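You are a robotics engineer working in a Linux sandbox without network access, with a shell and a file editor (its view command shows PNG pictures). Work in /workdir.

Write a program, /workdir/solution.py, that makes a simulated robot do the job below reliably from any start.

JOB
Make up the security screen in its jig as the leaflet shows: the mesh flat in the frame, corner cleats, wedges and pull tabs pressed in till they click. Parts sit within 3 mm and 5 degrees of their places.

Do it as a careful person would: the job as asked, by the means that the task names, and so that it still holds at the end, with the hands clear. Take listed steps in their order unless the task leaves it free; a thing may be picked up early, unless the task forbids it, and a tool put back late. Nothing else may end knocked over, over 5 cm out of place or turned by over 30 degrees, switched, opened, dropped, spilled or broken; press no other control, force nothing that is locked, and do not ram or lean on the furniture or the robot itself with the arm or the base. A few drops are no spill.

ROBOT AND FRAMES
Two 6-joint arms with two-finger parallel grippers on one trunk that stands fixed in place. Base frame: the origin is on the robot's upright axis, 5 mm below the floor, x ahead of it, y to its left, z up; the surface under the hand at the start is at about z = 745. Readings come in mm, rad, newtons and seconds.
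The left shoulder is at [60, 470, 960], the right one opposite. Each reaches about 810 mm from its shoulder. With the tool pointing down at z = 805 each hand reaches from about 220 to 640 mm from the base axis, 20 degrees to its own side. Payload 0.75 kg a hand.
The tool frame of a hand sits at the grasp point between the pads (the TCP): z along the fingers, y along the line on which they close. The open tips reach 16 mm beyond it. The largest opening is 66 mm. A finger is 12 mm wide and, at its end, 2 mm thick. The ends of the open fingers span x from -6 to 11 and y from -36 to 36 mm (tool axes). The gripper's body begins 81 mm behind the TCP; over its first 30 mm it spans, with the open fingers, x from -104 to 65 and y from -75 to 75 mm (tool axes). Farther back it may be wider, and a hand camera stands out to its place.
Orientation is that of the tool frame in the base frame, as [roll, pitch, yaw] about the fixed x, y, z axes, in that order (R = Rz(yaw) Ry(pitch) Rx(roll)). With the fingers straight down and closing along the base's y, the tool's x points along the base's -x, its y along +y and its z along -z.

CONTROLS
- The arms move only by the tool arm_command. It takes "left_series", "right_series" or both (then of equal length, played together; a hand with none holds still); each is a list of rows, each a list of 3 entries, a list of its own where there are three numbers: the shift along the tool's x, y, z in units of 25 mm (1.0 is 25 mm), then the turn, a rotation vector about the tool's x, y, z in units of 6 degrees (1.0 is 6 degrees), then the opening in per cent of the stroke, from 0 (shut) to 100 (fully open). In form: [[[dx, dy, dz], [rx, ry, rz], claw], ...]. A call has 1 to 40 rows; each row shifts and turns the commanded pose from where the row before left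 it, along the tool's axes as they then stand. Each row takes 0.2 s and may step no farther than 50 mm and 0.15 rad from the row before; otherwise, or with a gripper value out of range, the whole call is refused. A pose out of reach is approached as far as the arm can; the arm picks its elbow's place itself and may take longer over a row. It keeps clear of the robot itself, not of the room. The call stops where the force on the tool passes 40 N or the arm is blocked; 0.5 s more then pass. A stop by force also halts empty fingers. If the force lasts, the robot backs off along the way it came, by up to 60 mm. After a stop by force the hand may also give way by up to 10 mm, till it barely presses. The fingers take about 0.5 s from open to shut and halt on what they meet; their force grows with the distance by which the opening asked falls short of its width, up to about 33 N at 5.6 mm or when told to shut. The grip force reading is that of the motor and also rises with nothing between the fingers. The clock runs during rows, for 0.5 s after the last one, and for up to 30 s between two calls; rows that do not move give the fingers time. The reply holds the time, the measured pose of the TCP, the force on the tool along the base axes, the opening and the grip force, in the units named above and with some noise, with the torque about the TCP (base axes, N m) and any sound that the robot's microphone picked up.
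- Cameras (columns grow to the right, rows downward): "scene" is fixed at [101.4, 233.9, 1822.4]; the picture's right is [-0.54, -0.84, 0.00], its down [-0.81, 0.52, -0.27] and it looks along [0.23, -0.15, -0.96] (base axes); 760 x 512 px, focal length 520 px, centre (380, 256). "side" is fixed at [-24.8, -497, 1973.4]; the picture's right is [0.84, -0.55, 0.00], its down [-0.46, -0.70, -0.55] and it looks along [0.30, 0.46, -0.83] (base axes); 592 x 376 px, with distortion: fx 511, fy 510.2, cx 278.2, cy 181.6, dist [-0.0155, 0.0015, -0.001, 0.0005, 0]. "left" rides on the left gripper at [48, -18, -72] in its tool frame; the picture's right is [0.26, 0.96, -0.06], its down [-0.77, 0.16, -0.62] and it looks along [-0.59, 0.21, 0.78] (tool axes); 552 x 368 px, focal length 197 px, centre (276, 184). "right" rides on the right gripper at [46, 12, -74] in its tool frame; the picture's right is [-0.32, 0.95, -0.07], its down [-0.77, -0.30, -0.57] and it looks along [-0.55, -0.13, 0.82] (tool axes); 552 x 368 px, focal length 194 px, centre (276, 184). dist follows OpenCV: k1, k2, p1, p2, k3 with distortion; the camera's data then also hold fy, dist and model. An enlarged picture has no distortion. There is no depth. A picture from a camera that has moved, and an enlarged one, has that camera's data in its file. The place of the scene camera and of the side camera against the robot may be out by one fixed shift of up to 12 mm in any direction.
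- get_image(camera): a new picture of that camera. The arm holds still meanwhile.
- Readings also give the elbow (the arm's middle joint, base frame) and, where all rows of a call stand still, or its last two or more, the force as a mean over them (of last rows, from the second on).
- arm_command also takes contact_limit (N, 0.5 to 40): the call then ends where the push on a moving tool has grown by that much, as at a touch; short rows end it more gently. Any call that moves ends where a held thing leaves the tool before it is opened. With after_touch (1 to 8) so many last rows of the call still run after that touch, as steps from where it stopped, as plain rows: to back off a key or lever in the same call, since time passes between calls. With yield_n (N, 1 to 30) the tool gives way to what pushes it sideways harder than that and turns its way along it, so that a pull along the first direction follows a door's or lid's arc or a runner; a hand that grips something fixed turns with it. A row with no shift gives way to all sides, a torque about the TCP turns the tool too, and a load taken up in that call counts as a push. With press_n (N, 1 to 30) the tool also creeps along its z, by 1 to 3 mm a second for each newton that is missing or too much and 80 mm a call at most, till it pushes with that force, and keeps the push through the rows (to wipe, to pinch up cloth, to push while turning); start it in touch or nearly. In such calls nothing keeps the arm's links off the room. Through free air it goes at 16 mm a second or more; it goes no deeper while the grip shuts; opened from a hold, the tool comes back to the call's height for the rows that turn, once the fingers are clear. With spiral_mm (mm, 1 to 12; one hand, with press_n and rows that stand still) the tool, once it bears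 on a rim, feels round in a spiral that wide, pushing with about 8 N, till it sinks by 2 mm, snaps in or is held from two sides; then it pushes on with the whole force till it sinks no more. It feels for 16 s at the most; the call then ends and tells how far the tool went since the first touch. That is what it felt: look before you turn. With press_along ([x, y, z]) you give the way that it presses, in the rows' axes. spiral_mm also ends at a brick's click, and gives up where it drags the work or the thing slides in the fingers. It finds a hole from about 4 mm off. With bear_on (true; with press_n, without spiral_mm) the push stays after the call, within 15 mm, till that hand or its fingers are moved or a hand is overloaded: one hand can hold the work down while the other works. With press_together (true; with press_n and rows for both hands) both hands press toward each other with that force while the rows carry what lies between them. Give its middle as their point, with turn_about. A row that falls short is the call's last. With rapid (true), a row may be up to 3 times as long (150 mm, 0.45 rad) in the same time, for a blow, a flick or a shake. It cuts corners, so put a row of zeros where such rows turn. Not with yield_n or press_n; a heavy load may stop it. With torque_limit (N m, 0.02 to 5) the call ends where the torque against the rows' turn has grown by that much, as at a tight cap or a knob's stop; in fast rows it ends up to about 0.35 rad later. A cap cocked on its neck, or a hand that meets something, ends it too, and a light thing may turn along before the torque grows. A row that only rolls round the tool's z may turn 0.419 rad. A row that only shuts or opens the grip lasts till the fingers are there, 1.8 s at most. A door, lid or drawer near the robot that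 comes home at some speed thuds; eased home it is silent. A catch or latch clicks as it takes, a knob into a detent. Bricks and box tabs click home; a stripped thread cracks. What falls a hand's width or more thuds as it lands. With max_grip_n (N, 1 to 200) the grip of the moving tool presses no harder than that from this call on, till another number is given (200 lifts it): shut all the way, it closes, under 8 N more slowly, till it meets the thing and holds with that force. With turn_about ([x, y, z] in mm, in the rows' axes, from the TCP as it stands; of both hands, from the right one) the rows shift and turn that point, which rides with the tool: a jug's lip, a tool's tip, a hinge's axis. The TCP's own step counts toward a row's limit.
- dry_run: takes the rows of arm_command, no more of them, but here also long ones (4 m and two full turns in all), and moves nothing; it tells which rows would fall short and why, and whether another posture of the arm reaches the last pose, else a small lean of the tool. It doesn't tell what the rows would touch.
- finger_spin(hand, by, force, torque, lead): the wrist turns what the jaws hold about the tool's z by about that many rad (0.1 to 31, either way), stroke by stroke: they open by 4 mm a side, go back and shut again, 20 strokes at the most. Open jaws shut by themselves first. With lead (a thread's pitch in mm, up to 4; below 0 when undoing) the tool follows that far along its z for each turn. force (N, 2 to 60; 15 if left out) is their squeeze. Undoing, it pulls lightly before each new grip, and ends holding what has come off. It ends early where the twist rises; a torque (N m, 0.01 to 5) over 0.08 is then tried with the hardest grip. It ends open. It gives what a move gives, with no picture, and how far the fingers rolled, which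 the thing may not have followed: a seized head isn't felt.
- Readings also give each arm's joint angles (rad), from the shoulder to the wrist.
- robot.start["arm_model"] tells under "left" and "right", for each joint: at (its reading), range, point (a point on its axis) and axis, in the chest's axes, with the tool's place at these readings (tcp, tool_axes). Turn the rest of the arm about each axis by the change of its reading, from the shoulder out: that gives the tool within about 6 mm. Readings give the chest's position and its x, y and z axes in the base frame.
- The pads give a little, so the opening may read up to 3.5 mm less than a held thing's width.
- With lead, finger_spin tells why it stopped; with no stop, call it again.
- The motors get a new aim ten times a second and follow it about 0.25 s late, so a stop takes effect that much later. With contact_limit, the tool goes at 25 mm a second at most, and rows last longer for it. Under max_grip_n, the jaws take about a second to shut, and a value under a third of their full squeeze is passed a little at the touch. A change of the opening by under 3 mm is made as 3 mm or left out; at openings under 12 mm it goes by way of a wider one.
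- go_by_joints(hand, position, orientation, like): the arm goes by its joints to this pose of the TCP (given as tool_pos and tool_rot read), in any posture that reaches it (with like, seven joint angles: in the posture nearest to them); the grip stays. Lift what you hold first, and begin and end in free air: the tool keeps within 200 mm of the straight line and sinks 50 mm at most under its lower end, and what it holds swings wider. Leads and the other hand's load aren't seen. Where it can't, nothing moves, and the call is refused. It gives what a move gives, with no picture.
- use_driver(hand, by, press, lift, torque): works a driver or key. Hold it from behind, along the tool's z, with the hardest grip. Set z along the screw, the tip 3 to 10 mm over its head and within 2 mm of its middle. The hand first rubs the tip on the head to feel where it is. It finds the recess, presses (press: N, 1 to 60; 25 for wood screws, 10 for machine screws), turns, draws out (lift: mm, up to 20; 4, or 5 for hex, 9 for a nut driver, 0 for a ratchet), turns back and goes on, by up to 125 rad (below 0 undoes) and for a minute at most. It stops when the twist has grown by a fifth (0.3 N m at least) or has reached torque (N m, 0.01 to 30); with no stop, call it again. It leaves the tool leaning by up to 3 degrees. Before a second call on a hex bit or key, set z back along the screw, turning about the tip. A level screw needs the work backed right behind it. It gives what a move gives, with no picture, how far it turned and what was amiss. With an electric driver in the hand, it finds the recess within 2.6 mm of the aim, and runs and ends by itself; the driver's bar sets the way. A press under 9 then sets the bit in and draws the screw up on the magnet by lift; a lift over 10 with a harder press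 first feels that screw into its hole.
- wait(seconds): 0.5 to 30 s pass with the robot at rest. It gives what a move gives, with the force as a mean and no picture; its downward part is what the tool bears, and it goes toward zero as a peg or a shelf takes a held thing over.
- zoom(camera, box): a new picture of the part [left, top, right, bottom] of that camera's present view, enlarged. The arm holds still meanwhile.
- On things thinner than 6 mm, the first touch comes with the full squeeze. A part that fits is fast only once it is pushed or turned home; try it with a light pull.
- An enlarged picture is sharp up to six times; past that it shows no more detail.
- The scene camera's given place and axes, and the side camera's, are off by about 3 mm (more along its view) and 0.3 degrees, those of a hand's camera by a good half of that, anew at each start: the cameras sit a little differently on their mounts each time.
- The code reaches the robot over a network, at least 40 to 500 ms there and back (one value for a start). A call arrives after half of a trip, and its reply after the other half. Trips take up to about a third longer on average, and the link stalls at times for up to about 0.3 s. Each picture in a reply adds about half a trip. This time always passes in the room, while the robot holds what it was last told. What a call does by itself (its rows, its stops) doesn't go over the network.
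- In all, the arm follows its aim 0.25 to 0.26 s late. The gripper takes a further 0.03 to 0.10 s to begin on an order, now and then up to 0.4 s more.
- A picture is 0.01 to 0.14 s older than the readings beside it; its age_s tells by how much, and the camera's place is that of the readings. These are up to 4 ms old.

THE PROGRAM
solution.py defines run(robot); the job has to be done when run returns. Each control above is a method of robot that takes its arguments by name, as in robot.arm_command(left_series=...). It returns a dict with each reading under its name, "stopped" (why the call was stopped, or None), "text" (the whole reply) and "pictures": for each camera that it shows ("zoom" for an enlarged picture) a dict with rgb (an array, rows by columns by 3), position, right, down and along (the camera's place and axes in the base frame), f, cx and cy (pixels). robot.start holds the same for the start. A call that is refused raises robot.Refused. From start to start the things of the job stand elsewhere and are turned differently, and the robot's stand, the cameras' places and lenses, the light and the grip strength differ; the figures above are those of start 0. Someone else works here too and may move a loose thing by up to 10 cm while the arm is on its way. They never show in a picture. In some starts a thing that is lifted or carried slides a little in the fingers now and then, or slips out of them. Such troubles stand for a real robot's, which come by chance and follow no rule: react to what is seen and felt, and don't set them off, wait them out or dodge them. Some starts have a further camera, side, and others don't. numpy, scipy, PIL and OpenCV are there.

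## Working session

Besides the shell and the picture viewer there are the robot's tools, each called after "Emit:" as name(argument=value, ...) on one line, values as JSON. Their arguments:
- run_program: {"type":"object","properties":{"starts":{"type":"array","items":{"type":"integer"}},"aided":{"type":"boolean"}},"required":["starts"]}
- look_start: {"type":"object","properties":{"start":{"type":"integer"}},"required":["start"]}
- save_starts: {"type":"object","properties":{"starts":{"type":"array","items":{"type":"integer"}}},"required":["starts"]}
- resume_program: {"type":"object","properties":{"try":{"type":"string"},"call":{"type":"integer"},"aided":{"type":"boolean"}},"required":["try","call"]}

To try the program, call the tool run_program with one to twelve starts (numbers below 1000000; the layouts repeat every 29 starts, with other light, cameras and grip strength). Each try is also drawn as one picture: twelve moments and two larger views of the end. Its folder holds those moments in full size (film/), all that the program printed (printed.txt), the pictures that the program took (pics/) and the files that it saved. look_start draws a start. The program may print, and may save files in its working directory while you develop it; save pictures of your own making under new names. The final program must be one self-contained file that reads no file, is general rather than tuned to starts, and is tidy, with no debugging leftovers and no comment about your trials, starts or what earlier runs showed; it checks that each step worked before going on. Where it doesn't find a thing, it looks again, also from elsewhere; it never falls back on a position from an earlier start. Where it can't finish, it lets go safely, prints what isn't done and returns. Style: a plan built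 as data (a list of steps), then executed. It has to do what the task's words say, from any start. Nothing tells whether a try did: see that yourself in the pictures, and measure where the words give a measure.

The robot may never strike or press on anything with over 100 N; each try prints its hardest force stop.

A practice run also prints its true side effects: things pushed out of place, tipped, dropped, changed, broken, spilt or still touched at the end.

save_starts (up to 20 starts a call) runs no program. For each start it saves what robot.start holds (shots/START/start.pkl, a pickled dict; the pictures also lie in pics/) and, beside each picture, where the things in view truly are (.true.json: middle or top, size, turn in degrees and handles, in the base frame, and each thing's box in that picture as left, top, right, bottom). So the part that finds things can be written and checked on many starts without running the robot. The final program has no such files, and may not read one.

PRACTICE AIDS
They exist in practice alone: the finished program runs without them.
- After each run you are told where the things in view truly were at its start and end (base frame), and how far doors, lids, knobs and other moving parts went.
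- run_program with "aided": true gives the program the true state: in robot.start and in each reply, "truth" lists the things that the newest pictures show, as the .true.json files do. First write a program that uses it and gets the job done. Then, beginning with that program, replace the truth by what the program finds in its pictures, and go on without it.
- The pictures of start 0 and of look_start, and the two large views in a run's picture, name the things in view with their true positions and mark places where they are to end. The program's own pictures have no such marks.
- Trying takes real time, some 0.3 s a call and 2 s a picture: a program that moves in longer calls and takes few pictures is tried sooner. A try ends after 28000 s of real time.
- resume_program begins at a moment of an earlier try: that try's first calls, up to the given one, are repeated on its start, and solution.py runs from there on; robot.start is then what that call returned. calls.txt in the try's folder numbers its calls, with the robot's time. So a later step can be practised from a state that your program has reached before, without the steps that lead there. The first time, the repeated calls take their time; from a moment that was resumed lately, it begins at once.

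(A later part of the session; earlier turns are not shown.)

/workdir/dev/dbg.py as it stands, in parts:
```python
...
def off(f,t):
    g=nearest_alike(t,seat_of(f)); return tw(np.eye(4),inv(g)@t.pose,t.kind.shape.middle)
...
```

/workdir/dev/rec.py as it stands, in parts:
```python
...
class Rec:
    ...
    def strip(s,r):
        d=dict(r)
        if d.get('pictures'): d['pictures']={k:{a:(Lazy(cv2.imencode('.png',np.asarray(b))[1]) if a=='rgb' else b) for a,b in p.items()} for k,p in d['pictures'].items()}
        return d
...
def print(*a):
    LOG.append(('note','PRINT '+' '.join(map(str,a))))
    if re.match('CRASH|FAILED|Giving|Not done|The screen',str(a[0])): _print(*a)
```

```bash
cd /workdir && cat src/f_arm.py
```

```text
# ---------------------------------------------------------------- moving an arm

def stride(first, second):
    """The length of a step between two tool poses; a turn counts like the arc of a 330 mm lever."""
    twist = twist_between(first, second)
    return max(np.linalg.norm(twist[:3]), 330 * np.linalg.norm(twist[3:]))


def along_pads(pose):
    """The steepest way up that keeps the pads of a tool in this pose in their planes."""
    return unit(Z - pose[2, 1] * pose[:3, 1])


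class Arm:
    """One arm with its gripper and camera.  Poses are the tool's true ones, on the scene camera's map.

    Friction makes each joint trail its command by a lag that depends on the way it last moved; the lags are
    learnt as the arm goes and added to the commands.  The joints are springs, so a force is a further offset.
    """
    STROKE, READING_SIGNS = 65.9, {'left': (-1, 1, 1, -1, 1, -1), 'right': 1}
    FAST, BRISK, SLOW = 36.0, 15.0, 5.0
    HOOK = np.array([14, 26, 24, 24, 24, 26]) / 1000
    LAG_LIMIT = np.array([25, 55, 55, 60, 45, 35]) / 1000
    STIFFNESS = np.array([100, 260, 200, 25, 100, 18]) * 1000.0

    def __init__(self, robot, side):
        self.robot, self.side = robot, side
        self.joints = self.width = self.force = self.hemmed = None
        self.clicks, self.knocks, self.adrift = 0, 0, True
        self.note(robot.start)
        self.aim, self.opening = chain(side, self.joints)[0], self.STROKE
        self.calibration = Calibration(side, inv(self.aim) @ View(robot.start['pictures'][side]).told)
        self.lags = np.array([[-5, -30, -13, -2, -3, -5], [5, -5, -2, 2, 3, 5]]) / 1000
        self.ways = np.zeros(6)
        self.load = self.load_in_tool = self.load_width = None

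    def note(self, reply):
        """Takes in the readings; gives the reason if the robot stopped."""
        pose = shift(reply[f'{self.side}_tool_pos'])
        pose[:3, :3] = Rotation.from_euler('xyz', reply[f'{self.side}_tool_rot']).as_matrix()
        self.joints, self.width = joints_of(self.side, pose), reply[f'{self.side}_grip_width']
        self.force = reply[f'{self.side}_force']
        self.clicks += bool(re.search('heard.*(snap|click)', reply['text']))
        self.adrift |= 'out of reach' in reply['text']
        self.hemmed = "the robot's body" in reply['text']
        return reply['stopped']

    @property
    def pose(self):
        return self.calibration.tool(self.joints)

    @property
    def tip(self):
        return apply(self.pose, TIP)

    @property
    def fingers(self):
        return Body(finger_shape(round(2 * self.width) / 2), self.pose)

    def joints_for(self, pose):
        return np.clip(self.calibration.joints(pose), JOINT_LOW, JOINT_HIGH)

    def check_reach(self, pose, tolerance):
        if stride(self.calibration.tool(self.joints_for(pose)), pose) > tolerance:
            raise Trouble(f'the {self.side} arm does not reach that far')

    def give(self, force):
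        """The offsets of the joints' commands that make the fingertips push with this force."""
        pose, rates = chain(self.side, self.joints)
        return rates.T @ np.r_[force, np.cross(pose[:3, :3] @ TIP, force)] / self.STIFFNESS

    def lose_aim(self):
        self.aim, self.adrift = chain(self.side, self.joints + self.lags.mean(0))[0], True

    def anchor(self):
        """Restates the commanded pose, which a stop leaves unknown.  The tool has to be in free air."""
        if self.adrift:
            self.lose_aim()
            angles = Rotation.from_matrix(self.aim[:3, :3]).as_euler('xyz')
            posture = np.insert(self.joints * self.READING_SIGNS[self.side], 2, 0)
            with contextlib.suppress(self.robot.Refused):
                self.adrift = bool(self.note(self.robot.go_by_joints(
                    hand=self.side, position=self.aim[:3, 3].tolist(), orientation=angles.tolist(), like=posture.tolist())))

    def send(self, aims, touching=False):
        """Commands these poses in turn; tells whether all went through.  Only an intended touch may stop them."""
        rows, claw = [], float(np.clip(100 * self.opening / self.STROKE, 0, 100))
        for aim in aims:
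            count = int(stride(self.aim, aim) / 48) + 1
            for step in [twist_between(self.aim, aim) / count] * count:
                row, self.aim = inv(self.aim) @ twisted(self.aim, step), twisted(self.aim, step)
                rows.append([(row[:3, 3] / 25).tolist(), (rotvec(row) / (6 * DEG)).tolist(), claw])
        for first in range(0, len(rows), 40):
            stop = self.note(self.robot.arm_command(**{f'{self.side}_series': rows[first:first + 40]})) or ''
            if stop:
                self.lose_aim()
            if self.load and ('left the tool' in stop or self.width < max(self.load_width - 4, 0.3)):
                thing, self.load = self.load, None
                raise Lost(thing, 'slipped out of the fingers')
            if stop and not touching and 'left the tool' not in stop:
                self.knocks += 1
                raise Trouble(f'the {self.side} arm was {stop.split(";")[0]}')
            if stop:
                return False
        return True

    def follow(self, *legs, force=np.zeros(3), touching=False):
        """Goes straight in joint space along legs of (joints, mm a row)."""
        start, aims, give = self.joints, [], self.give(force)
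        for end, pace in legs:
            poses = [chain(self.side, joints)[0] for joints in np.linspace(start, end, 5)]
            count = max(1, round(4 * max(map(stride, poses, poses[1:])) / pace))
            for joints in np.linspace(start, end, count + 1)[1:]:
                self.ways = np.clip(self.ways + (end - start) / count / 0.0015, -1, 1)
                lag = self.lags.mean(0) + self.ways * (self.lags[1] - self.lags[0]) / 2
                aims.append(chain(self.side, joints + lag + give)[0])
            start = end
        return self.send(aims, touching)

    def arrive(self, pose, legs=()):
        """Comes down on the pose through free air with every joint on the move, and learns the lags from it."""
        goal = self.joints_for(pose)
        back = self.joints_for(shift(14 * Z) @ pose) - goal
        rising = (back < 0.004).astype(int)
        hook = goal + (1 - 2 * rising) * np.maximum(np.abs(back), self.HOOK)
        self.anchor()
        self.follow(*legs, (hook, self.BRISK), (hook, self.BRISK), (goal, 9.0))
        miss = goal - self.joints
        if np.abs(miss).max() > 0.08 or self.force[2] > 11:
            self.knocks, self.adrift = self.knocks + 1, True
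            raise Trouble(f'the {self.side} arm did not get where it was sent')
        if not self.adrift:
            change = np.clip(miss, -0.015, 0.015) * np.where(rising == [[0], [1]], 0.6, 0.2)
            self.lags = np.clip(self.lags + change, -self.LAG_LIMIT, self.LAG_LIMIT)
            self.adrift = (np.abs(self.lags) == self.LAG_LIMIT).any()

    def settle(self, pose, points, tolerance):
        """Repeats the arrival until these points of the tool frame lie within the tolerance, which widens."""
        self.check_reach(pose, 8.0)
        for attempt in range(16):
            if (apart(self.pose, pose, points) < np.multiply(tolerance, 1.14 ** attempt)).all():
                return
            self.arrive(pose)
        raise Trouble(f'the {self.side} arm does not come to rest where it should')

    def glide(self, step, pace=SLOW):
        """Shifts the tool in a straight line; it may touch things on the way."""
        count = int(np.linalg.norm(step) / 25) + 1
        legs = [(self.joints_for(shift(step * (k + 1) / count) @ self.pose), pace) for k in range(count)]
        return self.follow(*legs, touching=True)

    def stand_off(self):
        """Gets the hand away from the robot's plinth, where most moves would be held back."""
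        for step in ((12, 0, 3), (15, 0, 12), (20, 0, 20)):
            if plinth_room(self.side, self.joints[None])[0] < 1 or self.hemmed:
                self.glide(np.array(step))

    def rise(self):
        self.glide(32 * along_pads(self.pose), 8.0)

    def sink(self, depth, up=Z):
        """Lowers the fingertips by this much, or till they bear lightly on something."""
        height = self.tip[2] - depth
        going = self.glide(-depth * up / up[2])
        for _ in range(2):
            if going and self.tip[2] > height + 1.0 and self.force[2] < 9:
                going = self.send([shift(max(height - self.tip[2], -2.5) * Z) @ self.aim], touching=True)

    def press(self, most):
        """Bears down ever harder, up to about this force or till something clicks, and lets off again."""
        start, give, clicks, tip = joints_of(self.side, self.aim), self.give(-Z), self.clicks, self.tip
        for force in np.linspace(0, most, int(np.ceil(most / 6)) + 1)[1:]:
            if not self.send([chain(self.side, start + (force - less) * give)[0] for less in (2.5, 0)], touching=True):
                return self.clicks > clicks
            if self.clicks > clicks or np.linalg.norm(self.tip - tip) > 9:
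                break
        self.send([chain(self.side, start + share * force * give)[0] for share in (0.6, 0.3, 0)], touching=True)
        return self.clicks > clicks

    def drag(self, pose, load):
        """Takes the tool to the pose with the fingertips bearing on something, pulling as much as friction asks."""
        goal, pull = apply(pose, TIP), np.zeros(3)
        way = unit((goal - self.tip) * (1, 1, 0))
        for _ in range(10 + int(np.linalg.norm(goal - self.tip) / 8)):
            tip, left = self.tip, twist_between(self.pose, pose, self.tip) * (1, 1, 0, 1, 1, 1)
            step = left * min(1, 15 / max(np.linalg.norm(left[:3]), 1))
            joints = self.joints_for(twisted(self.pose, step, tip))
            if not self.follow((joints, self.SLOW), force=pull - load * Z, touching=True):
                return
            short = (tip + step[:3] - self.tip) * (1, 1, 0)
            pull += unit(short) * min(0.5 + 0.2 * np.linalg.norm(short), 1.5)
            if (goal - self.tip) @ way < 0.4 or np.linalg.norm(pull) > 1.3 * load or abs(goal - self.tip)[2] > 9:
                break
        self.follow((self.joints, self.SLOW), force=-load * Z, touching=True)

    def grip(self, opening):
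        self.opening = opening
        self.send([self.aim] * 2)

    def lift(self, thing, in_tool, width):
        self.load, self.load_in_tool, self.load_width = thing, in_tool, width
        thing.merit, thing.unclear = max(thing.merit, SURE), False
        self.glide(35 * Z, 9.0)

    def release(self):
        """Eases off, opens the fingers and lifts them clear."""
        if self.load:
            self.load.pose, self.load = self.pose @ self.load_in_tool, None
        self.opening = max(self.width + 8, 21 * (self.width > 3))
        self.follow(*[(self.joints, self.SLOW)] * 2, touching=True)
        self.rise()

    def sweep(self, poses, openings):
        for pose, self.opening in zip(poses, openings):
            self.follow((self.joints_for(pose), 9.0))

    def picture(self):
        view = View(self.robot.get_image(camera=self.side)['pictures'][self.side])
        self.joints = joints_of(self.side, view.told @ inv(self.calibration.mount))
        view.pose = self.camera(self.calibration.values)
        self.calibration.wander(self.pose[:3, 3])
        return view

    def camera(self, values):
        return self.calibration.camera(self.joints, values)

    def learn_fingers(self, view):
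        """Finds the camera's place on the gripper from how it sees the fingers."""
        tips, roots = (Body(finger_shape(self.width, FINGER_SECTIONS[k:k + 2]), np.eye(4)) for k in (0, 1))
        self.calibration.learn(view, self.calibration.camera_in_tool, TIP, [tips], [roots], doubt_of(0.5, 0.2))
```

```bash
cd /workdir && cat dev/dbg.py; awk '$2=="s9"||$2=="s10"' runs/025_start96/notes.txt | cut -c1-170 | grep -v -E "watch_load|settle" | head -120
```

```text
import pickle,os
np.set_printoptions(linewidth=200,suppress=True,precision=1)
def note(*a): LOG.append(('note',' '.join(str(x) for x in a)))
def tw(a,b,about=None):
    t=twist_between(a,b,about); return np.r_[t[:3],t[3:]/DEG]
_arr=Arm.arrive
def arrive(s,pose,*a,**k):
    _arr(s,pose,*a,**k); LOG.append(('move','arrive %s lag %s'%(tw(pose,s.pose),((joints_of(s.side,s.aim)-s.joints)*1000).round().astype(int))))
Arm.arrive=arrive
_gl=Arm.glide
def glide(s,step,*a,**k):
    p=shift(step)@s.pose; r=_gl(s,step,*a,**k); LOG.append(('move','glide %s err %s'%(step,tw(p,s.pose)))); return r
Arm.glide=glide
def save_state(f):
    b=f.bench
    A=[({k:v for k,v in vars(a).items() if k not in('robot','calibration','load')},vars(a.calibration),a in f.parked,a in f.calibrated) for a in f.arms]
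    T=[{**vars(t),'kind':t.kind.name} for t in b.things]
    LOG.append(('state',pickle.dumps((A,T,(b.footprints,np.packbits(b.beyond_table),b.earlier.tones.astype('f2')),b.scale,{k:v.pose for k,v in b.fixtures.items()}))))
def load_state(f,blob):
    A,T,fp,s,F=pickle.loads(blob)
    b=f.bench
    if isinstance(fp,tuple):
        fp,bt,tn=fp; b.beyond_table=np.unpackbits(bt).reshape(Plan.SIZE)>0; b.earlier=Plan.__new__(Plan); b.earlier.tones=tn.astype('f4')
    b.footprints=fp; b.scale=s; b.kinds=part_kinds(s)
    b.fixtures.update({k:Body({'jig':Shape(jig_solids(),s),'leaflet':Shape(leaflet_solids()),'rest':Shape(rest_solids())}[k],v) for k,v in F.items() if k in('jig','leaflet','rest')})
    b.things=[]
    for d in T:
        t=Thing(None,None,None); vars(t).update(d); t.kind=b.kinds[t.kind]; b.things.append(t)
    for a,(v,c,p,k) in zip(f.arms,A):
        vars(a).update(v); vars(a.calibration).update(c)
        if p: f.parked.add(a)
        if k: f.calibrated.add(a)
RESUME=[]; LAST=99
_co=Fitter.carry_out; _init=Fitter.__init__
def init(f,robot):
    _init(f,robot); f.skip=0
    if robot.start['time']>1:
        for run_ in RESUME:
            t=None
            for l in pickle.load(open('/workdir/runs/%s/log.pkl'%run_,'rb')):
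                if l[0]=='call' and isinstance(l[4],dict): t,n=l[4].get('time'),l[1]
                if l[0]=='state' and t and abs(t-robot.start['time'])<.15 and not f.skip: load_state(f,l[1]); f.skip=sum(t.seated for t in f.bench.things); robot.n=n
        assert f.skip,'no state'
def carry_out(f,step):
    k=[s.title for s in PLAN].index(step.title)
    if k<f.skip or k>LAST: return
    note('STEP',k,step.title); _co(f,step); save_state(f)
Fitter.carry_out=carry_out; Fitter.__init__=init
def logged(cls,name,fmt):
    old=getattr(cls,name)
    def new(s,*a,**k):
        try: r=old(s,*a,**k)
        except Trouble as e: note('  !',name,e); raise
        note('  ',name,fmt(s,r,*a)); return r
    setattr(cls,name,new)
def seat_of(f): return f.bench.jig@shift((f.bench.scale-1)*f.step.place[:3,3])@f.step.place
def off(f,t):
    g=nearest_alike(t,seat_of(f)); return tw(np.eye(4),inv(g)@t.pose,t.kind.shape.middle)
def gtxt(m): return '%s cost %.1f at %s z %s'%(m.arm.side,m.cost,apply(m.grip.pose,TIP),np.degrees(np.arcsin(m.grip.pose[:2,2])).round())
for n in ('seat','spread'): logged(Fitter,n,lambda f,r,m:'%s off %s click %s'%(gtxt(m),off(f,m.thing),m.thing.clicked))
for n in ('relay','haul','tumble','rescue'): logged(Fitter,n,lambda f,r,m:'%s to %s'%(gtxt(m),m.thing.middle))
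logged(Fitter,'pick',lambda f,r,m:'w %.1f in hand %s'%(m.arm.width,tw(np.eye(4),m.grip.pose@m.arm.load_in_tool,apply(m.grip.pose,TIP))))
logged(Fitter,'touch',lambda f,r,*a:'%.1f'%r)
logged(Fitter,'lower',lambda f,r,m,*a:'%s'%tw(np.eye(4),inv(m.goal)@m.arm.pose@m.arm.load_in_tool,m.thing.kind.shape.middle))
logged(Fitter,'inspect',lambda f,r,a,t:'%s'%off(f,t))
logged(Fitter,'watch_sheet',lambda f,r,t:'%s %s'%(off(f,t),np.array(misfit(t,seat_of(f)))))
logged(Fitter,'survey',lambda f,r,*a:' '.join('%s%.1f%s%s'%(''.join(w[0] for w in t.kind.name.split())+'?'*bool(t.unclear),t.merit,t.middle.round().astype(int),'' if t.pose[2,2]>.95 else '/%d'%np.degrees(np.arccos(t.pose[2,2]))) for t in f.bench.things if not t.seated and t.kind.name==f.step.kind))
logged(Arm,'press',lambda a,r,F:'%s %s'%(F,r))
def true_of(t):
    for l in LOG[::-1]:
        if l[0]=='call' and isinstance(l[4],dict) and l[4].get('pictures'):
            T=[(np.linalg.norm(np.array(x['centre'])-t.middle),k,x) for k,x in enumerate(l[4].get('truth',[])) if t.kind.name.split()[-1] in x['name'] and 'board' not in x['name'] and 'rest' not in x['name']]
            if not T: return ''
            x=min(T)[2]; return 'TRUE d%s tilt %d vs %.0f'%((np.array(x['centre'])-t.middle).round().astype(int),x['tilt'],np.degrees(np.arccos(min(1,t.pose[2,2]))))
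logged(Fitter,'watch_load',lambda f,r,a,*x:true_of(a.load))
logged(Fitter,'review',lambda f,r,a,t,s:'%s %s %s'%(r,off(f,t),true_of(t)))
96 s9 574 STEP 9 far long wedge
96 s9 578 survey lw1.5[ 449 -229  760] lw1.6[ 653 -109  750]
96 s9 588 pick w 16.4 in hand [-1.6  0.6 -0.7  0.   0.7  0.7]
96 s9 593 lower [ 0.1 -0.5 -0.8 -0.  -0.   0. ]
96 s9 595 relay right cost 4.9 at [75.   0.   9.3] z [0. 0.] to [294.5 -20.1 750. ]
96 s9 606 pick w 16.4 in hand [ 2.9 -0.3  2.2  0.4 -0.7  0.7]
96 s9 635 lower [ 0.2  0.1  1.1  0.  -0.2  0.2]
96 s9 658 press 6.0 False
96 s9 665 press 30.0 False
96 s9 669 review True [ 0.2  1.   0.7  0.   0.1 -0.2] TRUE d[  2 -10  -2] tilt 2 vs 0
96 s9 669 seat left cost 1.5 at [-58.9   0.   11.6] z [28.  0.] off [ 0.2  1.   0.7  0.   0.1 -0.2] click False
96 s9 675 touch 3.9
96 s9 680 press 30.0 False
96 s9 682 review True [ 0.6  0.7  1.8 -1.3  0.5 -0.8] TRUE d[ 3 -9 -3] tilt 2 vs 1
96 s9 689 touch 1.4
96 s9 694 press 33.0 False
96 s9 696 review True [-1.1 -0.9  0.5  0.1  0.  -0.1] TRUE d[  5 -10  -2] tilt 2 vs 0
96 s9 702 touch 6.3
96 s9 707 press 36.0 False
96 s9 709 review False [-0.  0.  0.  0.  0.  0.] TRUE d[  4 -10  -1] tilt 2 vs 0
96 s9 718 pick w 16.4 in hand [ 1.4 -0.5  1.8  0.4 -0.5  0.9]
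96 s9 730 lower [ 0.1 -0.1  0.6  0.2 -0.2  0.2]
96 s9 754 press 6.0 False
96 s9 761 press 30.0 False
96 s9 765 review True [ 0.3  0.9  0.6  0.   0.1 -0.1] TRUE d[  2 -10  -2] tilt 2 vs 0
96 s9 765 seat left cost 1.5 at [-58.9   0.   11.6] z [28.  0.] off [ 0.3  0.9  0.6  0.   0.1 -0.1] click False
96 s9 769 touch 4.1
96 s9 774 press 30.0 False
96 s9 776 review True [ 0.4  0.7 -0.1 -0.1 -0.1 -0.2] TRUE d[ 3 -9 -1] tilt 2 vs 0
96 s9 781 touch 3.6
96 s9 786 press 33.0 False
96 s9 788 review True [ 1.2  0.7 -0.4 -0.1 -0.1 -0.1] TRUE d[ 3 -8 -1] tilt 2 vs 0
96 s9 794 touch 7.7
96 s9 799 press 36.0 False
96 s9 801 review False [-0.  0.  0.  0.  0.  0.] TRUE d[  4 -10  -1] tilt 2 vs 0
96 s9 813 pick w 16.4 in hand [ 0.3 -0.2 -0.2  0.3  0.1  0.8]
96 s9 823 lower [-2.3  1.   0.7 -0.4 -0.2  0.3]
96 s9 842 press 6.0 False
96 s9 848 press 30.0 True
96 s9 850 seat left cost 1.5 at [-58.9   0.   11.6] z [28.  0.] off [-1.5 -4.3 -1.  -1.9  1.4 -2.6] click True
96 s10 850 STEP 10 near long wedge
96 s10 856 survey lw1.6[ 653 -109  750]
96 s10 866 ! pick the long wedge sits askew in the fingers
96 s10 866 ! seat the long wedge sits askew in the fingers
96 s10 866 PRINT near long wedge: the long wedge sits askew in the fingers
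96 s10 872 lower [ 0.6 -1.1 -0.   0.1 -0.1  0.2]
96 s10 879 survey lw1.4[475 -96 750]
96 s10 891 ! pick the long wedge sits askew in the fingers
96 s10 891 ! seat the long wedge sits askew in the fingers
96 s10 891 PRINT near long wedge: the long wedge sits askew in the fingers
96 s10 898 survey lw1.8[ 474 -101  749]/49
96 s10 909 ! pick the long wedge was missed by the fingers
96 s10 909 ! seat the long wedge was missed by the fingers
96 s10 909 PRINT near long wedge: the long wedge was missed by the fingers
96 s10 914 survey lw1.5[476 -89 751]/90
96 s10 925 pick w 7.4 in hand [-0.5  0.6  0.4 -0.5 -0.2  0.5]
96 s10 934 lower [-2.1 -1.5  3.6 -0.8 -0.2 -0.2]
96 s10 941 survey lw1.8[ 397 -108  750]
96 s10 941 tumble right cost 11.3 at [ 0.   4.4 11.8] z [ 10. -80.] to [399.  -94.6 756.3]
96 s10 950 ! pick the long wedge was missed by the fingers
96 s10 950 ! seat the long wedge was missed by the fingers
96 s10 950 PRINT near long wedge: the long wedge was missed by the fingers
96 s10 955 survey lw1.7[402 -99 751]/89
96 s10 965 pick w 7.4 in hand [-1.8 -5.2 -1.2  3.6  0.7 -1.9]
96 s10 972 lower [-2.1 -1.8  2.4  0.2 -0.1 -0.3]
96 s10 979 survey lw1.6[400 -87 751]/89
96 s10 979 tumble right cost 11.2 at [ 0.   3.5 11.8] z [  0. -90.] to [400.6 -94.3 754. ]
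96 s10 989 pick w 7.4 in hand [-3.  -5.4 -1.1  3.2  0.8 -4.2]
96 s10 995 lower [-2.9 -2.5  3.9 -0.7  0.8 -0.2]
96 s10 1002 survey lw1.8[397 -90 750]
96 s10 1002 tumble right cost 11.2 at [ 0.   3.5 11.8] z [  0. -90.] to [399.5 -93.9 756.5]
96 s10 1014 ! pick the long wedge was missed by the fingers
96 s10 1014 ! seat the long wedge was missed by the fingers
96 s10 1014 PRINT near long wedge: the long wedge was missed by the fingers
96 s10 1019 survey lw1.5[401 -85 751]/90
96 s10 1030 pick w 7.8 in hand [-1.7 -5.  -1.1  3.6  0.8 -2.4]
96 s10 1036 lower [-3.4 -1.6  2.4 -0.3  0.5 -0.3]
96 s10 1043 survey lw1.7[401 -94 749]/49
96 s10 1043 tumble right cost 11.2 at [ 0.   3.5 11.8] z [  0. -90.] to [399.8 -94.8 755.2]
96 s10 1053 pick w 16.4 in hand [  2.7   1.4   0.3 -14.1  -0.2  -0.1]
96 s10 1066 lower [ 1.1 -0.1  3.6  0.1 -0.1  0. ]
96 s10 1087 press 6.0 False
96 s10 1093 press 30.0 True
96 s10 1095 seat left cost 7.6 at [26.8  0.5 10.8] z [-10. -14.] off [ 1.4  1.2  1.5 -0.9 -0.5 -0.6] click True
```

```bash
cd /workdir && cat tools/tr.py; python3 tools/tr.py 025s96 850 1050 'long.*wedge|wedge.*long' | cut -c1-200 | head -70
```

```text
import pickle,sys,re
L=pickle.load(open('/workdir/runs/%s/log.pkl'%sys.argv[1].replace('s','_start'),'rb')); a,b=int(sys.argv[2]),int(sys.argv[3]); seen=set()
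for l in L:
    if l[0]=='call' and a<=l[1]<=b and isinstance(l[4],dict):
        new=[t for t in ('%s y%d t%d %s'%(' '.join('%d'%c for c in t['centre']),t['yaw'],t['tilt'],'-'.join('%d'%z for z in t['foot_top_z'])) for t in l[4].get('truth',[]) if re.search(sys.argv[4],t['name'])) if t not in seen]
        seen|=set(new)
        if new: print(l[1],' | '.join(new))
850 569 109 765 y95 t0 757-773 | 657 -118 744 y85 t0 736-752
864 662 -118 745 y86 t1 736-753
865 658 -120 772 y86 t1 763-781
867 657 -121 786 y86 t1 776-796
868 479 -103 769 y9 t2 760-777
869 479 -102 768 y9 t2 760-777
870 477 -104 750 y10 t1 741-758
872 477 -104 744 y10 t2 736-752
873 477 -104 744 y10 t0 736-752
889 477 -101 744 y9 t3 736-753
890 475 -102 746 y10 t1 736-755
891 476 -108 747 y11 t40 731-762
892 476 -110 743 y11 t49 731-755
906 477 -110 745 y9 t90 736-753
908 477 -109 745 y9 t90 736-753
909 478 -100 747 y9 t111 736-758
910 478 -97 745 y10 t90 736-753
922 478 -96 745 y10 t86 735-754
923 478 -95 745 y11 t88 736-753
924 479 -92 778 y10 t89 769-787
926 404 -102 844 y180 t56 831-858
927 400 -103 767 y180 t56 754-781
929 402 -102 748 y179 t57 735-761
930 399 -102 749 y180 t56 737-762
932 402 -100 745 y180 t56 732-759
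933 402 -99 744 y180 t56 732-756
934 402 -99 743 y180 t56 732-755
935 402 -98 743 y-180 t49 731-755
936 401 -119 743 y179 t49 731-755
947 401 -118 743 y178 t49 731-755
948 401 -117 743 y178 t49 731-755
950 403 -107 745 y180 t87 735-754
951 403 -107 745 y179 t90 736-753
962 403 -107 744 y-179 t60 732-755
963 403 -105 745 y179 t92 736-754
964 404 -101 781 y180 t92 771-791
966 399 -106 771 y-179 t55 755-786
968 399 -107 754 y-179 t55 738-771
969 400 -104 752 y-179 t55 736-769
971 401 -102 749 y-179 t55 733-765
972 401 -101 748 y-179 t55 732-764
973 401 -95 745 y-180 t90 736-753
986 401 -95 744 y180 t62 732-755
987 401 -91 744 y-180 t87 735-754
988 402 -89 779 y-180 t90 768-790
990 398 -104 774 y-179 t53 755-793
991 398 -104 774 y-179 t53 754-793
992 398 -104 755 y-179 t53 736-774
994 400 -100 749 y-178 t53 731-767
995 401 -100 748 y-178 t53 731-765
996 401 -99 743 y-178 t56 732-755
997 401 -100 743 y-178 t49 731-755
1014 402 -95 745 y-178 t80 735-755
1015 402 -93 745 y-178 t90 736-753
1027 402 -93 743 y-178 t57 732-755
1028 402 -90 744 y-178 t74 734-755
1029 404 -90 777 y-178 t92 768-787
1031 400 -105 773 y-179 t54 756-790
1033 399 -104 753 y-179 t54 736-771
1035 402 -102 749 y-179 t54 732-765
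1036 402 -102 747 y-179 t54 731-764
1037 402 -101 743 y-179 t54 731-755
1038 402 -102 743 y-179 t49 731-755
```

```bash
cd /workdir && python3 tools/tr.py 025s96 620 850 'long.*wedge|wedge.*long' | cut -c1-120 | head -60; python3 tools/tr.py 025s96 574 578 'cleat|jig' | cut -c1-300; python3 tools/show.py 025_start96 630 666 c | cut -c1-170
```

```text
620 570 104 780 y95 t0 772-789 | 657 -118 744 y85 t0 736-752
621 568 105 779 y95 t1 770-789
622 570 105 777 y95 t1 768-786
623 570 106 775 y95 t0 767-783
624 570 102 781 y95 t1 772-790
625 570 106 781 y95 t1 772-791
626 569 104 777 y95 t1 768-786
627 569 106 778 y95 t0 769-786
628 572 104 780 y95 t0 771-789
629 572 104 779 y95 t1 769-788
630 570 104 783 y95 t1 774-792
631 569 104 782 y95 t1 773-791
632 571 104 780 y95 t1 771-790
633 570 105 779 y95 t0 770-788
635 570 104 769 y95 t2 756-782
636 569 105 769 y95 t2 756-782
647 569 105 769 y95 t2 757-782
649 569 105 769 y95 t3 756-782
653 569 105 770 y95 t2 757-782
675 570 104 769 y95 t2 756-781
680 570 106 769 y95 t2 757-781
687 570 106 769 y95 t3 756-782
690 570 106 769 y95 t2 756-781
703 570 105 769 y95 t2 756-781
708 570 105 769 y95 t2 757-782
717 569 109 796 y95 t2 785-807
718 569 110 797 y95 t2 786-808
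719 453 316 789 y-161 t3 775-803
720 453 316 789 y-161 t3 775-802
721 572 106 797 y96 t2 786-808
723 572 103 780 y95 t2 768-792
724 570 104 779 y95 t2 767-790
725 569 104 782 y95 t2 770-793
726 571 106 781 y95 t2 769-794
727 570 104 782 y95 t2 770-794
728 570 104 781 y95 t2 770-793
729 570 103 770 y95 t2 758-782
730 570 103 769 y95 t2 756-782
731 569 104 769 y95 t2 756-782
739 569 105 771 y95 t3 756-785
740 569 105 770 y95 t3 756-785
741 569 105 770 y95 t3 756-784
743 569 105 770 y95 t3 756-783
746 569 105 770 y95 t3 757-784
774 570 106 769 y95 t2 756-782
775 570 106 769 y95 t2 757-782
800 570 105 769 y95 t2 756-782
812 568 111 795 y95 t2 784-807
813 568 111 796 y95 t2 784-807
814 450 322 790 y-161 t3 776-804
816 569 108 797 y95 t2 784-809
817 569 108 796 y95 t2 783-809
818 567 105 779 y95 t2 766-792
819 569 101 783 y95 t2 770-796
820 569 104 783 y95 t2 770-796
821 569 104 782 y95 t3 769-796
822 569 104 782 y95 t3 769-795
823 569 106 769 y95 t2 756-782
824 569 107 769 y95 t2 756-782
825 569 109 767 y95 t1 756-778
574 417 200 764 y-175 t0 756-773 | 579 5 764 y5 t0 756-773 | 436 -9 764 y-85 t0 756-773 | 560 213 764 y95 t0 756-773
630 arrive.arrive.follow l 4 1002.7 [562.9, 171.1, 796.8] F [1.3, -1.3, 2.0] w 16.4
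632 arrive.arrive.follow l 4 1004.5 [564.3, 171.7, 794.4] F [1.7, -0.7, 2.3] w 16.4
633 arrive.arrive.follow l 4 1005.9 [563.3, 171.6, 793.6] F [1.6, 0.3, 1.5] w 16.4
635 glide.glide.follow l 3 1007.4 [563.0, 171.0, 781.3] F [-1.9, -0.2, 3.3] w 16.4
636 enter.drag.follow l 1 1008.2 [561.7, 171.9, 781.1] F [12.6, -8.2, 3.8] w 16.4
637 enter.drag.follow l 1 1009.0 [561.8, 171.6, 781.0] F [5.0, -6.9, 3.9] w 16.4
638 enter.drag.follow l 1 1009.9 [561.7, 171.6, 781.1] F [3.6, -6.9, 4.9] w 16.4
639 enter.drag.follow l 1 1010.7 [561.7, 171.5, 781.1] F [1.4, -7.9, 4.8] w 16.4
640 enter.drag.follow l 1 1011.5 [561.7, 171.4, 781.1] F [0.2, -8.4, 6.4] w 16.4
641 enter.drag.follow l 1 1012.3 [561.7, 171.4, 781.2] F [-1.1, -9.3, 9.9] w 16.4
642 enter.drag.follow l 1 1013.1 [562.1, 172.0, 781.1] F [-7.7, 4.2, 9.4] w 16.4
643 enter.drag.follow l 1 1013.9 [561.7, 171.9, 781.1] F [12.0, -8.1, 2.4] w 16.4
644 enter.drag.follow l 1 1014.7 [561.6, 171.8, 781.1] F [11.5, -10.1, 1.1] w 16.4
645 enter.drag.follow l 1 1015.5 [561.5, 171.6, 781.1] F [4.6, -8.7, 3.1] w 16.4
646 enter.drag.follow l 1 1016.4 [561.2, 171.5, 781.1] F [13.2, -13.4, 1.9] w 16.4
647 enter.drag.follow l 1 1017.1 [561.5, 171.4, 781.4] F [-5.9, -7.1, 5.7] w 16.4
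648 enter.drag.follow l 2 1018.2 [561.0, 171.6, 781.5] F [12.4, -17.2, 2.0] w 16.4
649 enter.drag.follow l 1 1019.0 [561.2, 172.0, 781.3] F [4.2, -3.6, -0.4] w 16.4
650 enter.drag.follow l 2 1020.0 [560.8, 171.9, 781.6] F [1.8, -4.6, 0.3] w 16.4
651 enter.drag.follow l 1 1020.8 [560.7, 171.9, 781.6] F [6.3, -8.3, 0.5] w 16.4
652 enter.drag.follow l 1 1021.6 [560.7, 171.8, 781.9] F [0.4, -6.9, 0.4] w 16.4
653 enter.drag.follow l 1 1022.4 [560.5, 171.8, 781.9] F [11.3, -12.6, 1.9] w 16.4
654 enter.drag.follow l 1 1023.2 [560.5, 171.7, 781.9] F [8.1, -14.3, 4.2] w 16.4
655 enter.drag.follow l 1 1024.1 [560.5, 171.7, 781.9] F [10.6, -16.7, 4.0] w 16.4
656 enter.drag.follow l 1 1024.9 [560.9, 172.1, 781.1] F [12.5, -5.6, 6.5] w 16.4
657 push_in.new.press l 2 1025.9 [560.9, 172.0, 781.4] F [0.8, -2.2, 10.9] w 16.4
658 push_in.new.press l 3 1027.1 [561.0, 172.0, 781.2] F [1.1, -3.0, 7.4] w 16.4
660 push_in.new.press l 2 1028.4 [560.9, 172.1, 781.3] F [5.4, -4.6, 13.2] w 16.4
661 push_in.new.press l 2 1029.4 [560.9, 172.2, 781.5] F [4.7, -3.3, 18.6] w 16.4
662 push_in.new.press l 2 1030.4 [560.9, 172.2, 781.6] F [-1.3, -2.6, 27.2] w 16.4
663 push_in.new.press l 2 1031.5 [560.8, 172.4, 781.5] F [3.0, -4.5, 33.1] w 16.4
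664 push_in.new.press l 2 1032.5 [560.7, 172.5, 781.5] F [7.8, -6.7, 36.7] w 16.4
665 push_in.new.press l 3 1033.7 [561.0, 172.1, 780.4] F [0.9, -0.5, 7.2] w 16.4
```

```bash
cd /workdir && cat tools/low.py; cat > tools/drags.py <<'E'
import pickle,sys,glob,re,numpy as np
np.set_printoptions(precision=1,suppress=True,linewidth=200)
for r in sorted(glob.glob('/workdir/runs/%s_start*/log.pkl'%sys.argv[1])):
    L=pickle.load(open(r,'rb')); step=None; seq=[]; prev=None; out=[]
    for l in L:
        if l[0]=='note' and l[1].startswith('STEP'): step=int(l[1].split()[1])
        if step not in (9,10,11,12): continue
        if l[0]=='call' and isinstance(l[4],dict) and 'left_tool_pos' in l[4]:
            if 'enter.drag' in l[5] if len(l)>5 and isinstance(l[5],str) else 'enter.drag' in str(l[2])+str(l[5:] ):
                side='left' if 'left_series' in l[3] else 'right'
                if not seq: seq=[(np.array(prev[side+'_tool_pos']),np.array(prev[side+'_force']))]
                seq.append((np.array(l[4][side+'_tool_pos']),np.array(l[4][side+'_force'])))
            prev=l[4]
        if l[0]=='note' and 'press' in l[1] and seq:
            P=np.array([p for p,f in seq]); F=np.array([f for p,f in seq])
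            out.append('%s s%d %s n%2d move %4.1f dz %4.1f Fxy max %4.1f Fz mean %4.1f'%(r.split('start')[1].split('/')[0],step,side[0],len(seq),np.linalg.norm((P[-1]-P[0])[:2]),(P[-1]-P[0])[2],np.linalg.norm(F[:,:2],axis=1).max(),F[:,2].mean())); seq=[]
        if l[0]=='note' and l[1].strip().startswith('seat') and out: out[-1]+=' '+re.sub(r'.*at (.*) off.*click',r'\1',l[1])
    print('\n'.join(out))
E
python3 - <<'E'
import pickle
L=pickle.load(open('/workdir/runs/025_start96/log.pkl','rb'))
for l in L:
    if l[0]=='call' and l[1]==640: print([type(x) if not isinstance(x,(str,int)) else x for x in l], l[3].keys() if isinstance(l[3],dict) else '', l[5:] )
E
```

```text
import pickle,sys,glob,re
for r in sorted(glob.glob('/workdir/runs/%s_start*'%sys.argv[1]),key=lambda s:int(s.split('start')[-1])):
    out=""; n=0
    import os
    if not os.path.exists(r+"/log.pkl"): continue
    for l in pickle.load(open(r+'/log.pkl','rb')):
        if l[0]=='call': n=l[1]
        if l[0]!='note': continue
        t=l[1].split()
        if t[0]=='STEP': out+=' %s@%d:'%(t[1],n)
        elif t[0]=='lower':
            v=[float(x) for x in re.findall(r'-?[\d.]+',l[1])]; out+='v' if v[2]<4.5 else '(%.0f,%.0f,%.0f)'%tuple(v[:3])
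        elif t[0]=='press' and (t[2]=='True' or float(t[1])>7): out+='*' if t[2]=='True' else 'o'
        elif t[0]=='!' and t[1] in('seat','relay','tumble','rescue','haul','spread','inspect','watch_sheet'): out+='!'+('S' if 'slipped' in l[1] else 'M' if 'missed' in l[1] else 'L' if 'where it was' in l[1] and 'sent' not in l[1] else 'K' if 'stopped' in l[1] or 'sent' in l[1] else '')
        else: out+={'pick':'p','tumble':'T','rescue':'R','relay':'_','haul':'~','touch':'t'}.get(t[0],'')
    print(r.split('start')[-1]+':',out[:int(sys.argv[2]) if len(sys.argv)>2 else 420].replace('-0,','0,').replace('t~','~'),n)
['call', 640, 'arm_command', <class 'dict'>, <class 'dict'>, <class 'list'>] dict_keys(['left_series']) (['carry_out', 'carry_out', 'advance', 'new', 'seat', 'enter', 'drag', 'follow', 'send'],)
```

```bash
cd /workdir && sed -i "s/if 'enter.drag' in l\[5\] if len.*/if 'enter' in l[5] and 'drag' in l[5]:/" tools/drags.py && python3 tools/drags.py 025 | sed 's/  */ /g'
```

```text
101 s9 r n22 move 8.7 dz -2.5 Fxy max 17.8 Fz mean 9.8 [57. 0. 11.4] z [28. 0.] False
101 s10 r n22 move 5.2 dz -2.3 Fxy max 10.9 Fz mean 9.6 [-57. 0. 11.4] z [-28. 0.] True
101 s11 r n23 move 7.1 dz -1.6 Fxy max 13.5 Fz mean 1.7 [-12.4 0. 9.9] z [-10. 0.] True
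101 s12 r n18 move 7.0 dz -12.4 Fxy max 14.8 Fz mean 8.7 [ 0. 0. 12.3] z [-41. 0.] True
87 s9 l n27 move 6.7 dz -0.6 Fxy max 17.0 Fz mean 4.2 [55.1 0. 12.1] z [-41. 0.] True
87 s10 r n24 move 5.7 dz 1.1 Fxy max 29.0 Fz mean -0.5 [-55.1 0. 10.5] z [20. 0.] True
87 s11 r n27 move 4.0 dz -5.5 Fxy max 20.4 Fz mean 7.5 [12. 0. 10.5] z [20. 0.] True
87 s12 l n23 move 10.0 dz -3.6 Fxy max 16.4 Fz mean 1.5 [25. 0. 12.4] z [-46. 0.] False
88 s9 l n26 move 6.5 dz 0.8 Fxy max 19.0 Fz mean 2.8 [-52.3 0. 10.8] z [28. 0.] False
88 s10 r n23 move 6.1 dz -1.9 Fxy max 24.2 Fz mean 2.4 [52.3 0. 9.3] z [-10. 0.] True
88 s11 r n18 move 6.2 dz -4.2 Fxy max 24.7 Fz mean 2.7 [-11.4 0. 9.3] z [10. 0.] True
88 s12 l n22 move 4.7 dz -5.9 Fxy max 16.6 Fz mean 8.7 [11.4 0. 9.3] z [10. 0.] True
89 s9 l n25 move 5.2 dz -1.4 Fxy max 17.3 Fz mean 2.5 [55.9 0. 10.6] z [-20. 0.] True
89 s10 r n26 move 6.1 dz -2.5 Fxy max 20.9 Fz mean 1.7 [55.9 0. 10.6] z [-20. 0.] True
89 s11 r n32 move 3.2 dz -3.2 Fxy max 15.1 Fz mean 7.1 [-12.2 0. 11.3] z [-28. 0.] True
89 s12 l n23 move 5.8 dz -4.1 Fxy max 12.5 Fz mean 2.0
89 s12 l n16 move 7.0 dz -2.0 Fxy max 19.4 Fz mean 1.6 [12.2 0. 8.9] z [0. 0.] False
90 s9 r n25 move 6.7 dz -0.6 Fxy max 17.9 Fz mean 2.7 [-52.6 0. 10.9] z [28. 0.] False
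90 s10 r n23 move 3.5 dz 2.4 Fxy max 28.9 Fz mean -0.0 [-52.6 0. 8.5] z [0. 0.] False
90 s11 r n17 move 5.7 dz -3.9 Fxy max 21.4 Fz mean 2.6 [-11.5 0. 8.5] z [0. 0.] True
90 s12 l n24 move 5.6 dz -2.9 Fxy max 20.0 Fz mean 1.4 [11.5 0. 8.5] z [0. 0.] True
91 s9 r n30 move 4.1 dz -3.5 Fxy max 21.0 Fz mean 2.8 [-53.5 0. 11.5] z [35. 0.] False
91 s10 r n31 move 2.9 dz -2.3 Fxy max 21.0 Fz mean 8.4 [-53.5 0. 11.5] z [-35. 0.] True
91 s11 r n23 move 5.2 dz -4.9 Fxy max 18.7 Fz mean 6.9 [-11.7 0. 9.5] z [-10. 0.] True
91 s12 l n21 move 6.2 dz -3.5 Fxy max 15.0 Fz mean 3.5 [-11.7 0. 8.6] z [0. 0.] True
92 s9 r n24 move 5.0 dz -6.3 Fxy max 17.0 Fz mean 4.9 [-53.8 0. 9.5] z [10. 0.] True
92 s10 r n21 move 6.8 dz -1.6 Fxy max 12.5 Fz mean 3.0
92 s10 r n26 move 5.6 dz -2.0 Fxy max 16.5 Fz mean 1.0 [53.8 0. 9.5] z [-10. 0.] True
92 s11 r n17 move 7.4 dz -2.7 Fxy max 16.8 Fz mean 1.3 [11.7 0. 8.7] z [0. 0.] False
92 s12 r n26 move 5.5 dz -8.3 Fxy max 12.9 Fz mean 7.2 [-11.7 0. 11. ] z [-28. 0.] True
93 s9 l n27 move 5.3 dz -1.0 Fxy max 15.6 Fz mean 4.8 [-59.3 0. 11.7] z [28. 0.] True
93 s10 r n23 move 6.1 dz -1.3 Fxy max 20.2 Fz mean 1.5 [-59.3 0. 11.7] z [28. 0.] True
93 s11 r n22 move 4.8 dz -6.1 Fxy max 12.2 Fz mean 9.7 [12.9 0. 11.7] z [28. 0.] True
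93 s12 l n31 move 6.8 dz 0.3 Fxy max 19.4 Fz mean 2.6 [27. 0. 10.2] z [-10. 0.] False
95 s9 l n23 move 5.2 dz -1.6 Fxy max 19.6 Fz mean 5.7 [-57.7 0. 11.5] z [28. 0.] False
95 s10 r n23 move 4.9 dz -2.7 Fxy max 19.3 Fz mean 3.5 [-57.7 0. 11.5] z [28. 0.] True
95 s11 r n18 move 4.7 dz -9.3 Fxy max 19.6 Fz mean 6.1 [12.6 0. 11.5] z [28. 0.] True
95 s12 l n29 move 39.7 dz -0.7 Fxy max 16.2 Fz mean 4.7 [-26.2 -0.1 10. ] z [ 0. -14.] True
96 s9 l n22 move 2.4 dz -0.2 Fxy max 21.2 Fz mean 3.6 [-58.9 0. 11.6] z [28. 0.] False
96 s9 l n23 move 2.1 dz 0.0 Fxy max 22.6 Fz mean 1.9 [-58.9 0. 11.6] z [28. 0.] False
96 s9 l n18 move 4.2 dz -1.2 Fxy max 16.4 Fz mean 3.2 [-58.9 0. 11.6] z [28. 0.] True
96 s10 l n20 move 5.2 dz -2.7 Fxy max 14.6 Fz mean 1.9 [26.8 0.5 10.8] z [-10. -14.] True
96 s11 r n26 move 3.7 dz -0.5 Fxy max 19.4 Fz mean 3.7 [-26.8 0. 11. ] z [20. 0.] True
96 s12 l n24 move 4.2 dz -0.4 Fxy max 16.7 Fz mean 0.6 [-26.8 0. 9.3] z [0. 0.] True
98 s9 r n25 move 9.0 dz 1.4 Fxy max 23.3 Fz mean 3.1 [-55.9 0. 11.8] z [35. 0.] False
98 s9 l n20 move 6.1 dz -2.1 Fxy max 18.9 Fz mean 5.7 [55.9 1.2 10.8] z [-20. -13.] True
98 s10 l n22 move 2.1 dz -0.7 Fxy max 20.4 Fz mean 10.4 [-25.4 -0.1 9.7] z [ 0. -14.] False
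98 s10 l n23 move 5.2 dz -1.5 Fxy max 13.7 Fz mean 8.5 [-55.9 0. 11.3] z [-28. 0.] True
98 s11 r n23 move 7.4 dz -9.1 Fxy max 20.6 Fz mean 2.3 [-12.2 0. 9.8] z [10. 0.] True
98 s12 l n25 move 5.9 dz -5.6 Fxy max 20.4 Fz mean 4.7 [-12.2 -0.1 9.7] z [ 0. -14.] True
99 s9 r n24 move 7.4 dz -0.6 Fxy max 18.2 Fz mean 3.3 [-56.7 0. 10.7] z [20. 0.] False
99 s10 r n23 move 6.0 dz -1.9 Fxy max 19.8 Fz mean -0.2 [-56.7 1.2 10.9] z [ 20. -13.] False
99 s11 r n15 move 7.2 dz -3.7 Fxy max 18.9 Fz mean 2.8 [-12.4 0. 9. ] z [0. 0.] True
99 s12 l n23 move 7.4 dz -3.4 Fxy max 13.5 Fz mean 1.4 [-12.4 0. 9. ] z [0. 0.] True
```

```bash
cd /workdir && python3 tools/show.py 025_start96 856 895 c | cut -c1-150; grep -h "pick w" runs/025_start96/notes.txt | awk '{print $2,$6}' | tr '\n' ';'; python3 tools/tr.py 025s96 850 852 'board|wedge'
```

```text
858 arrive.arrive.follow r 32 1303.9 [637.3, -182.7, 796.6] F [1.4, -0.2, 1.7] w 28.1
860 arrive.arrive.follow r 6 1306.0 [647.2, -183.6, 774.0] F [2.1, 0.6, 2.3] w 28.1
861 arrive.arrive.follow r 6 1307.8 [647.8, -183.6, 776.5] F [1.0, 0.6, 2.4] w 28.1
863 glide.glide.follow r 3 1309.4 [653.0, -182.0, 763.9] F [-11.2, -3.1, 2.1] w 28.1
864 new.pick.grip r 2 1310.6 [655.1, -182.2, 764.2] F [3.5, 2.4, 0.5] w 17.2
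865 glide.glide.follow r 4 1312.0 [652.1, -183.5, 792.3] F [13.5, 4.9, -4.9] w 17.2
867 glide.glide.follow r 4 1313.8 [650.8, -184.3, 806.7] F [0.2, 0.7, -4.6] w 17.2
868 arrive.arrive.follow r 30 1320.8 [417.9, -114.1, 785.4] F [0.0, 0.8, 1.3] w 17.2
870 arrive.arrive.follow r 5 1323.1 [416.5, -116.4, 766.6] F [0.3, 0.3, 2.0] w 17.2
872 glide.glide.follow r 1 1324.5 [416.5, -116.8, 760.9] F [-2.5, -4.8, 2.2] w 17.2
873 set_down.release.follow r 2 1325.5 [417.0, -115.9, 761.0] F [-2.4, -4.5, 2.7] w 25.4
874 glide.glide.follow r 4 1326.9 [415.8, -106.0, 793.2] F [-0.2, -0.3, -4.0] w 25.4
875 free_hands.release.follow r 2 1327.9 [416.1, -103.7, 795.3] F [0.6, 0.0, -3.6] w 33.1
876 glide.glide.follow r 4 1329.3 [414.9, -92.8, 826.4] F [0.5, -0.1, -3.6] w 33.1
877 clear_view.park.follow r 27 1335.3 [188.6, -663.9, 1028.1] F [2.8, -3.3, 1.0] w 33.1
881 arrive.arrive.follow r 31 1345.4 [415.0, -118.8, 798.8] F [1.1, -0.6, 3.4] w 28.1
883 arrive.arrive.follow r 5 1347.4 [416.1, -121.6, 773.8] F [1.5, 1.2, 2.6] w 28.1
885 arrive.arrive.follow r 6 1349.7 [418.1, -122.3, 770.4] F [1.4, 0.6, 2.0] w 28.1
886 glide.glide.follow r 3 1351.1 [420.9, -117.2, 759.8] F [-2.7, -3.5, 3.2] w 28.1
887 new.pick.sink r 1 1351.9 [420.9, -117.0, 757.4] F [-2.2, -3.7, 4.2] w 28.1
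888 new.pick.sink r 1 1352.7 [420.9, -116.9, 755.9] F [-1.4, -3.5, 2.4] w 28.1
889 new.pick.grip r 2 1353.9 [420.7, -116.4, 755.8] F [-2.0, -4.9, 2.2] w 16.4
890 glide.glide.follow r 4 1355.3 [420.9, -115.4, 789.3] F [3.7, 4.6, -4.2] w 17.6
892 arm_command stopped in row 1 (right hand): the held thing left the tool; the commanded pose is now the measured one ['stopped in row 1 (right hand
892 glide.glide.follow r 4 1356.8 [421.7, -115.2, 790.7] F [1.6, 2.7, 0.9] w 0.0
893 free_hands.release.follow r 2 1357.8 [419.1, -118.8, 787.5] F [3.0, 4.3, -4.4] w 8.2
894 glide.glide.follow r 4 1359.3 [418.3, -117.2, 817.5] F [0.1, -1.0, -3.7] w 8.2
s0 38.6;s1 38.6;s2 38.2;s3 38.2;s4 14.8;s5 14.8;s5 14.8;s6 14.8;s7 14.8;s9 16.4;s9 16.4;s9 16.4;s9 16.4;s10 7.4;s10 7.4;s10 7.4;s10 7.8;s10 16.4;s11 16.4;s12 16.4;s12 16.4;s13 26.9;s13 5.5;s14 26.9;s14 5.5;850 569 109 765 y95 t0 757-773 | 359 -247 754 y95 t0 746-762 | 657 -118 744 y85 t0 736-752 | 314 -251 754 y95 t0 746-762
```

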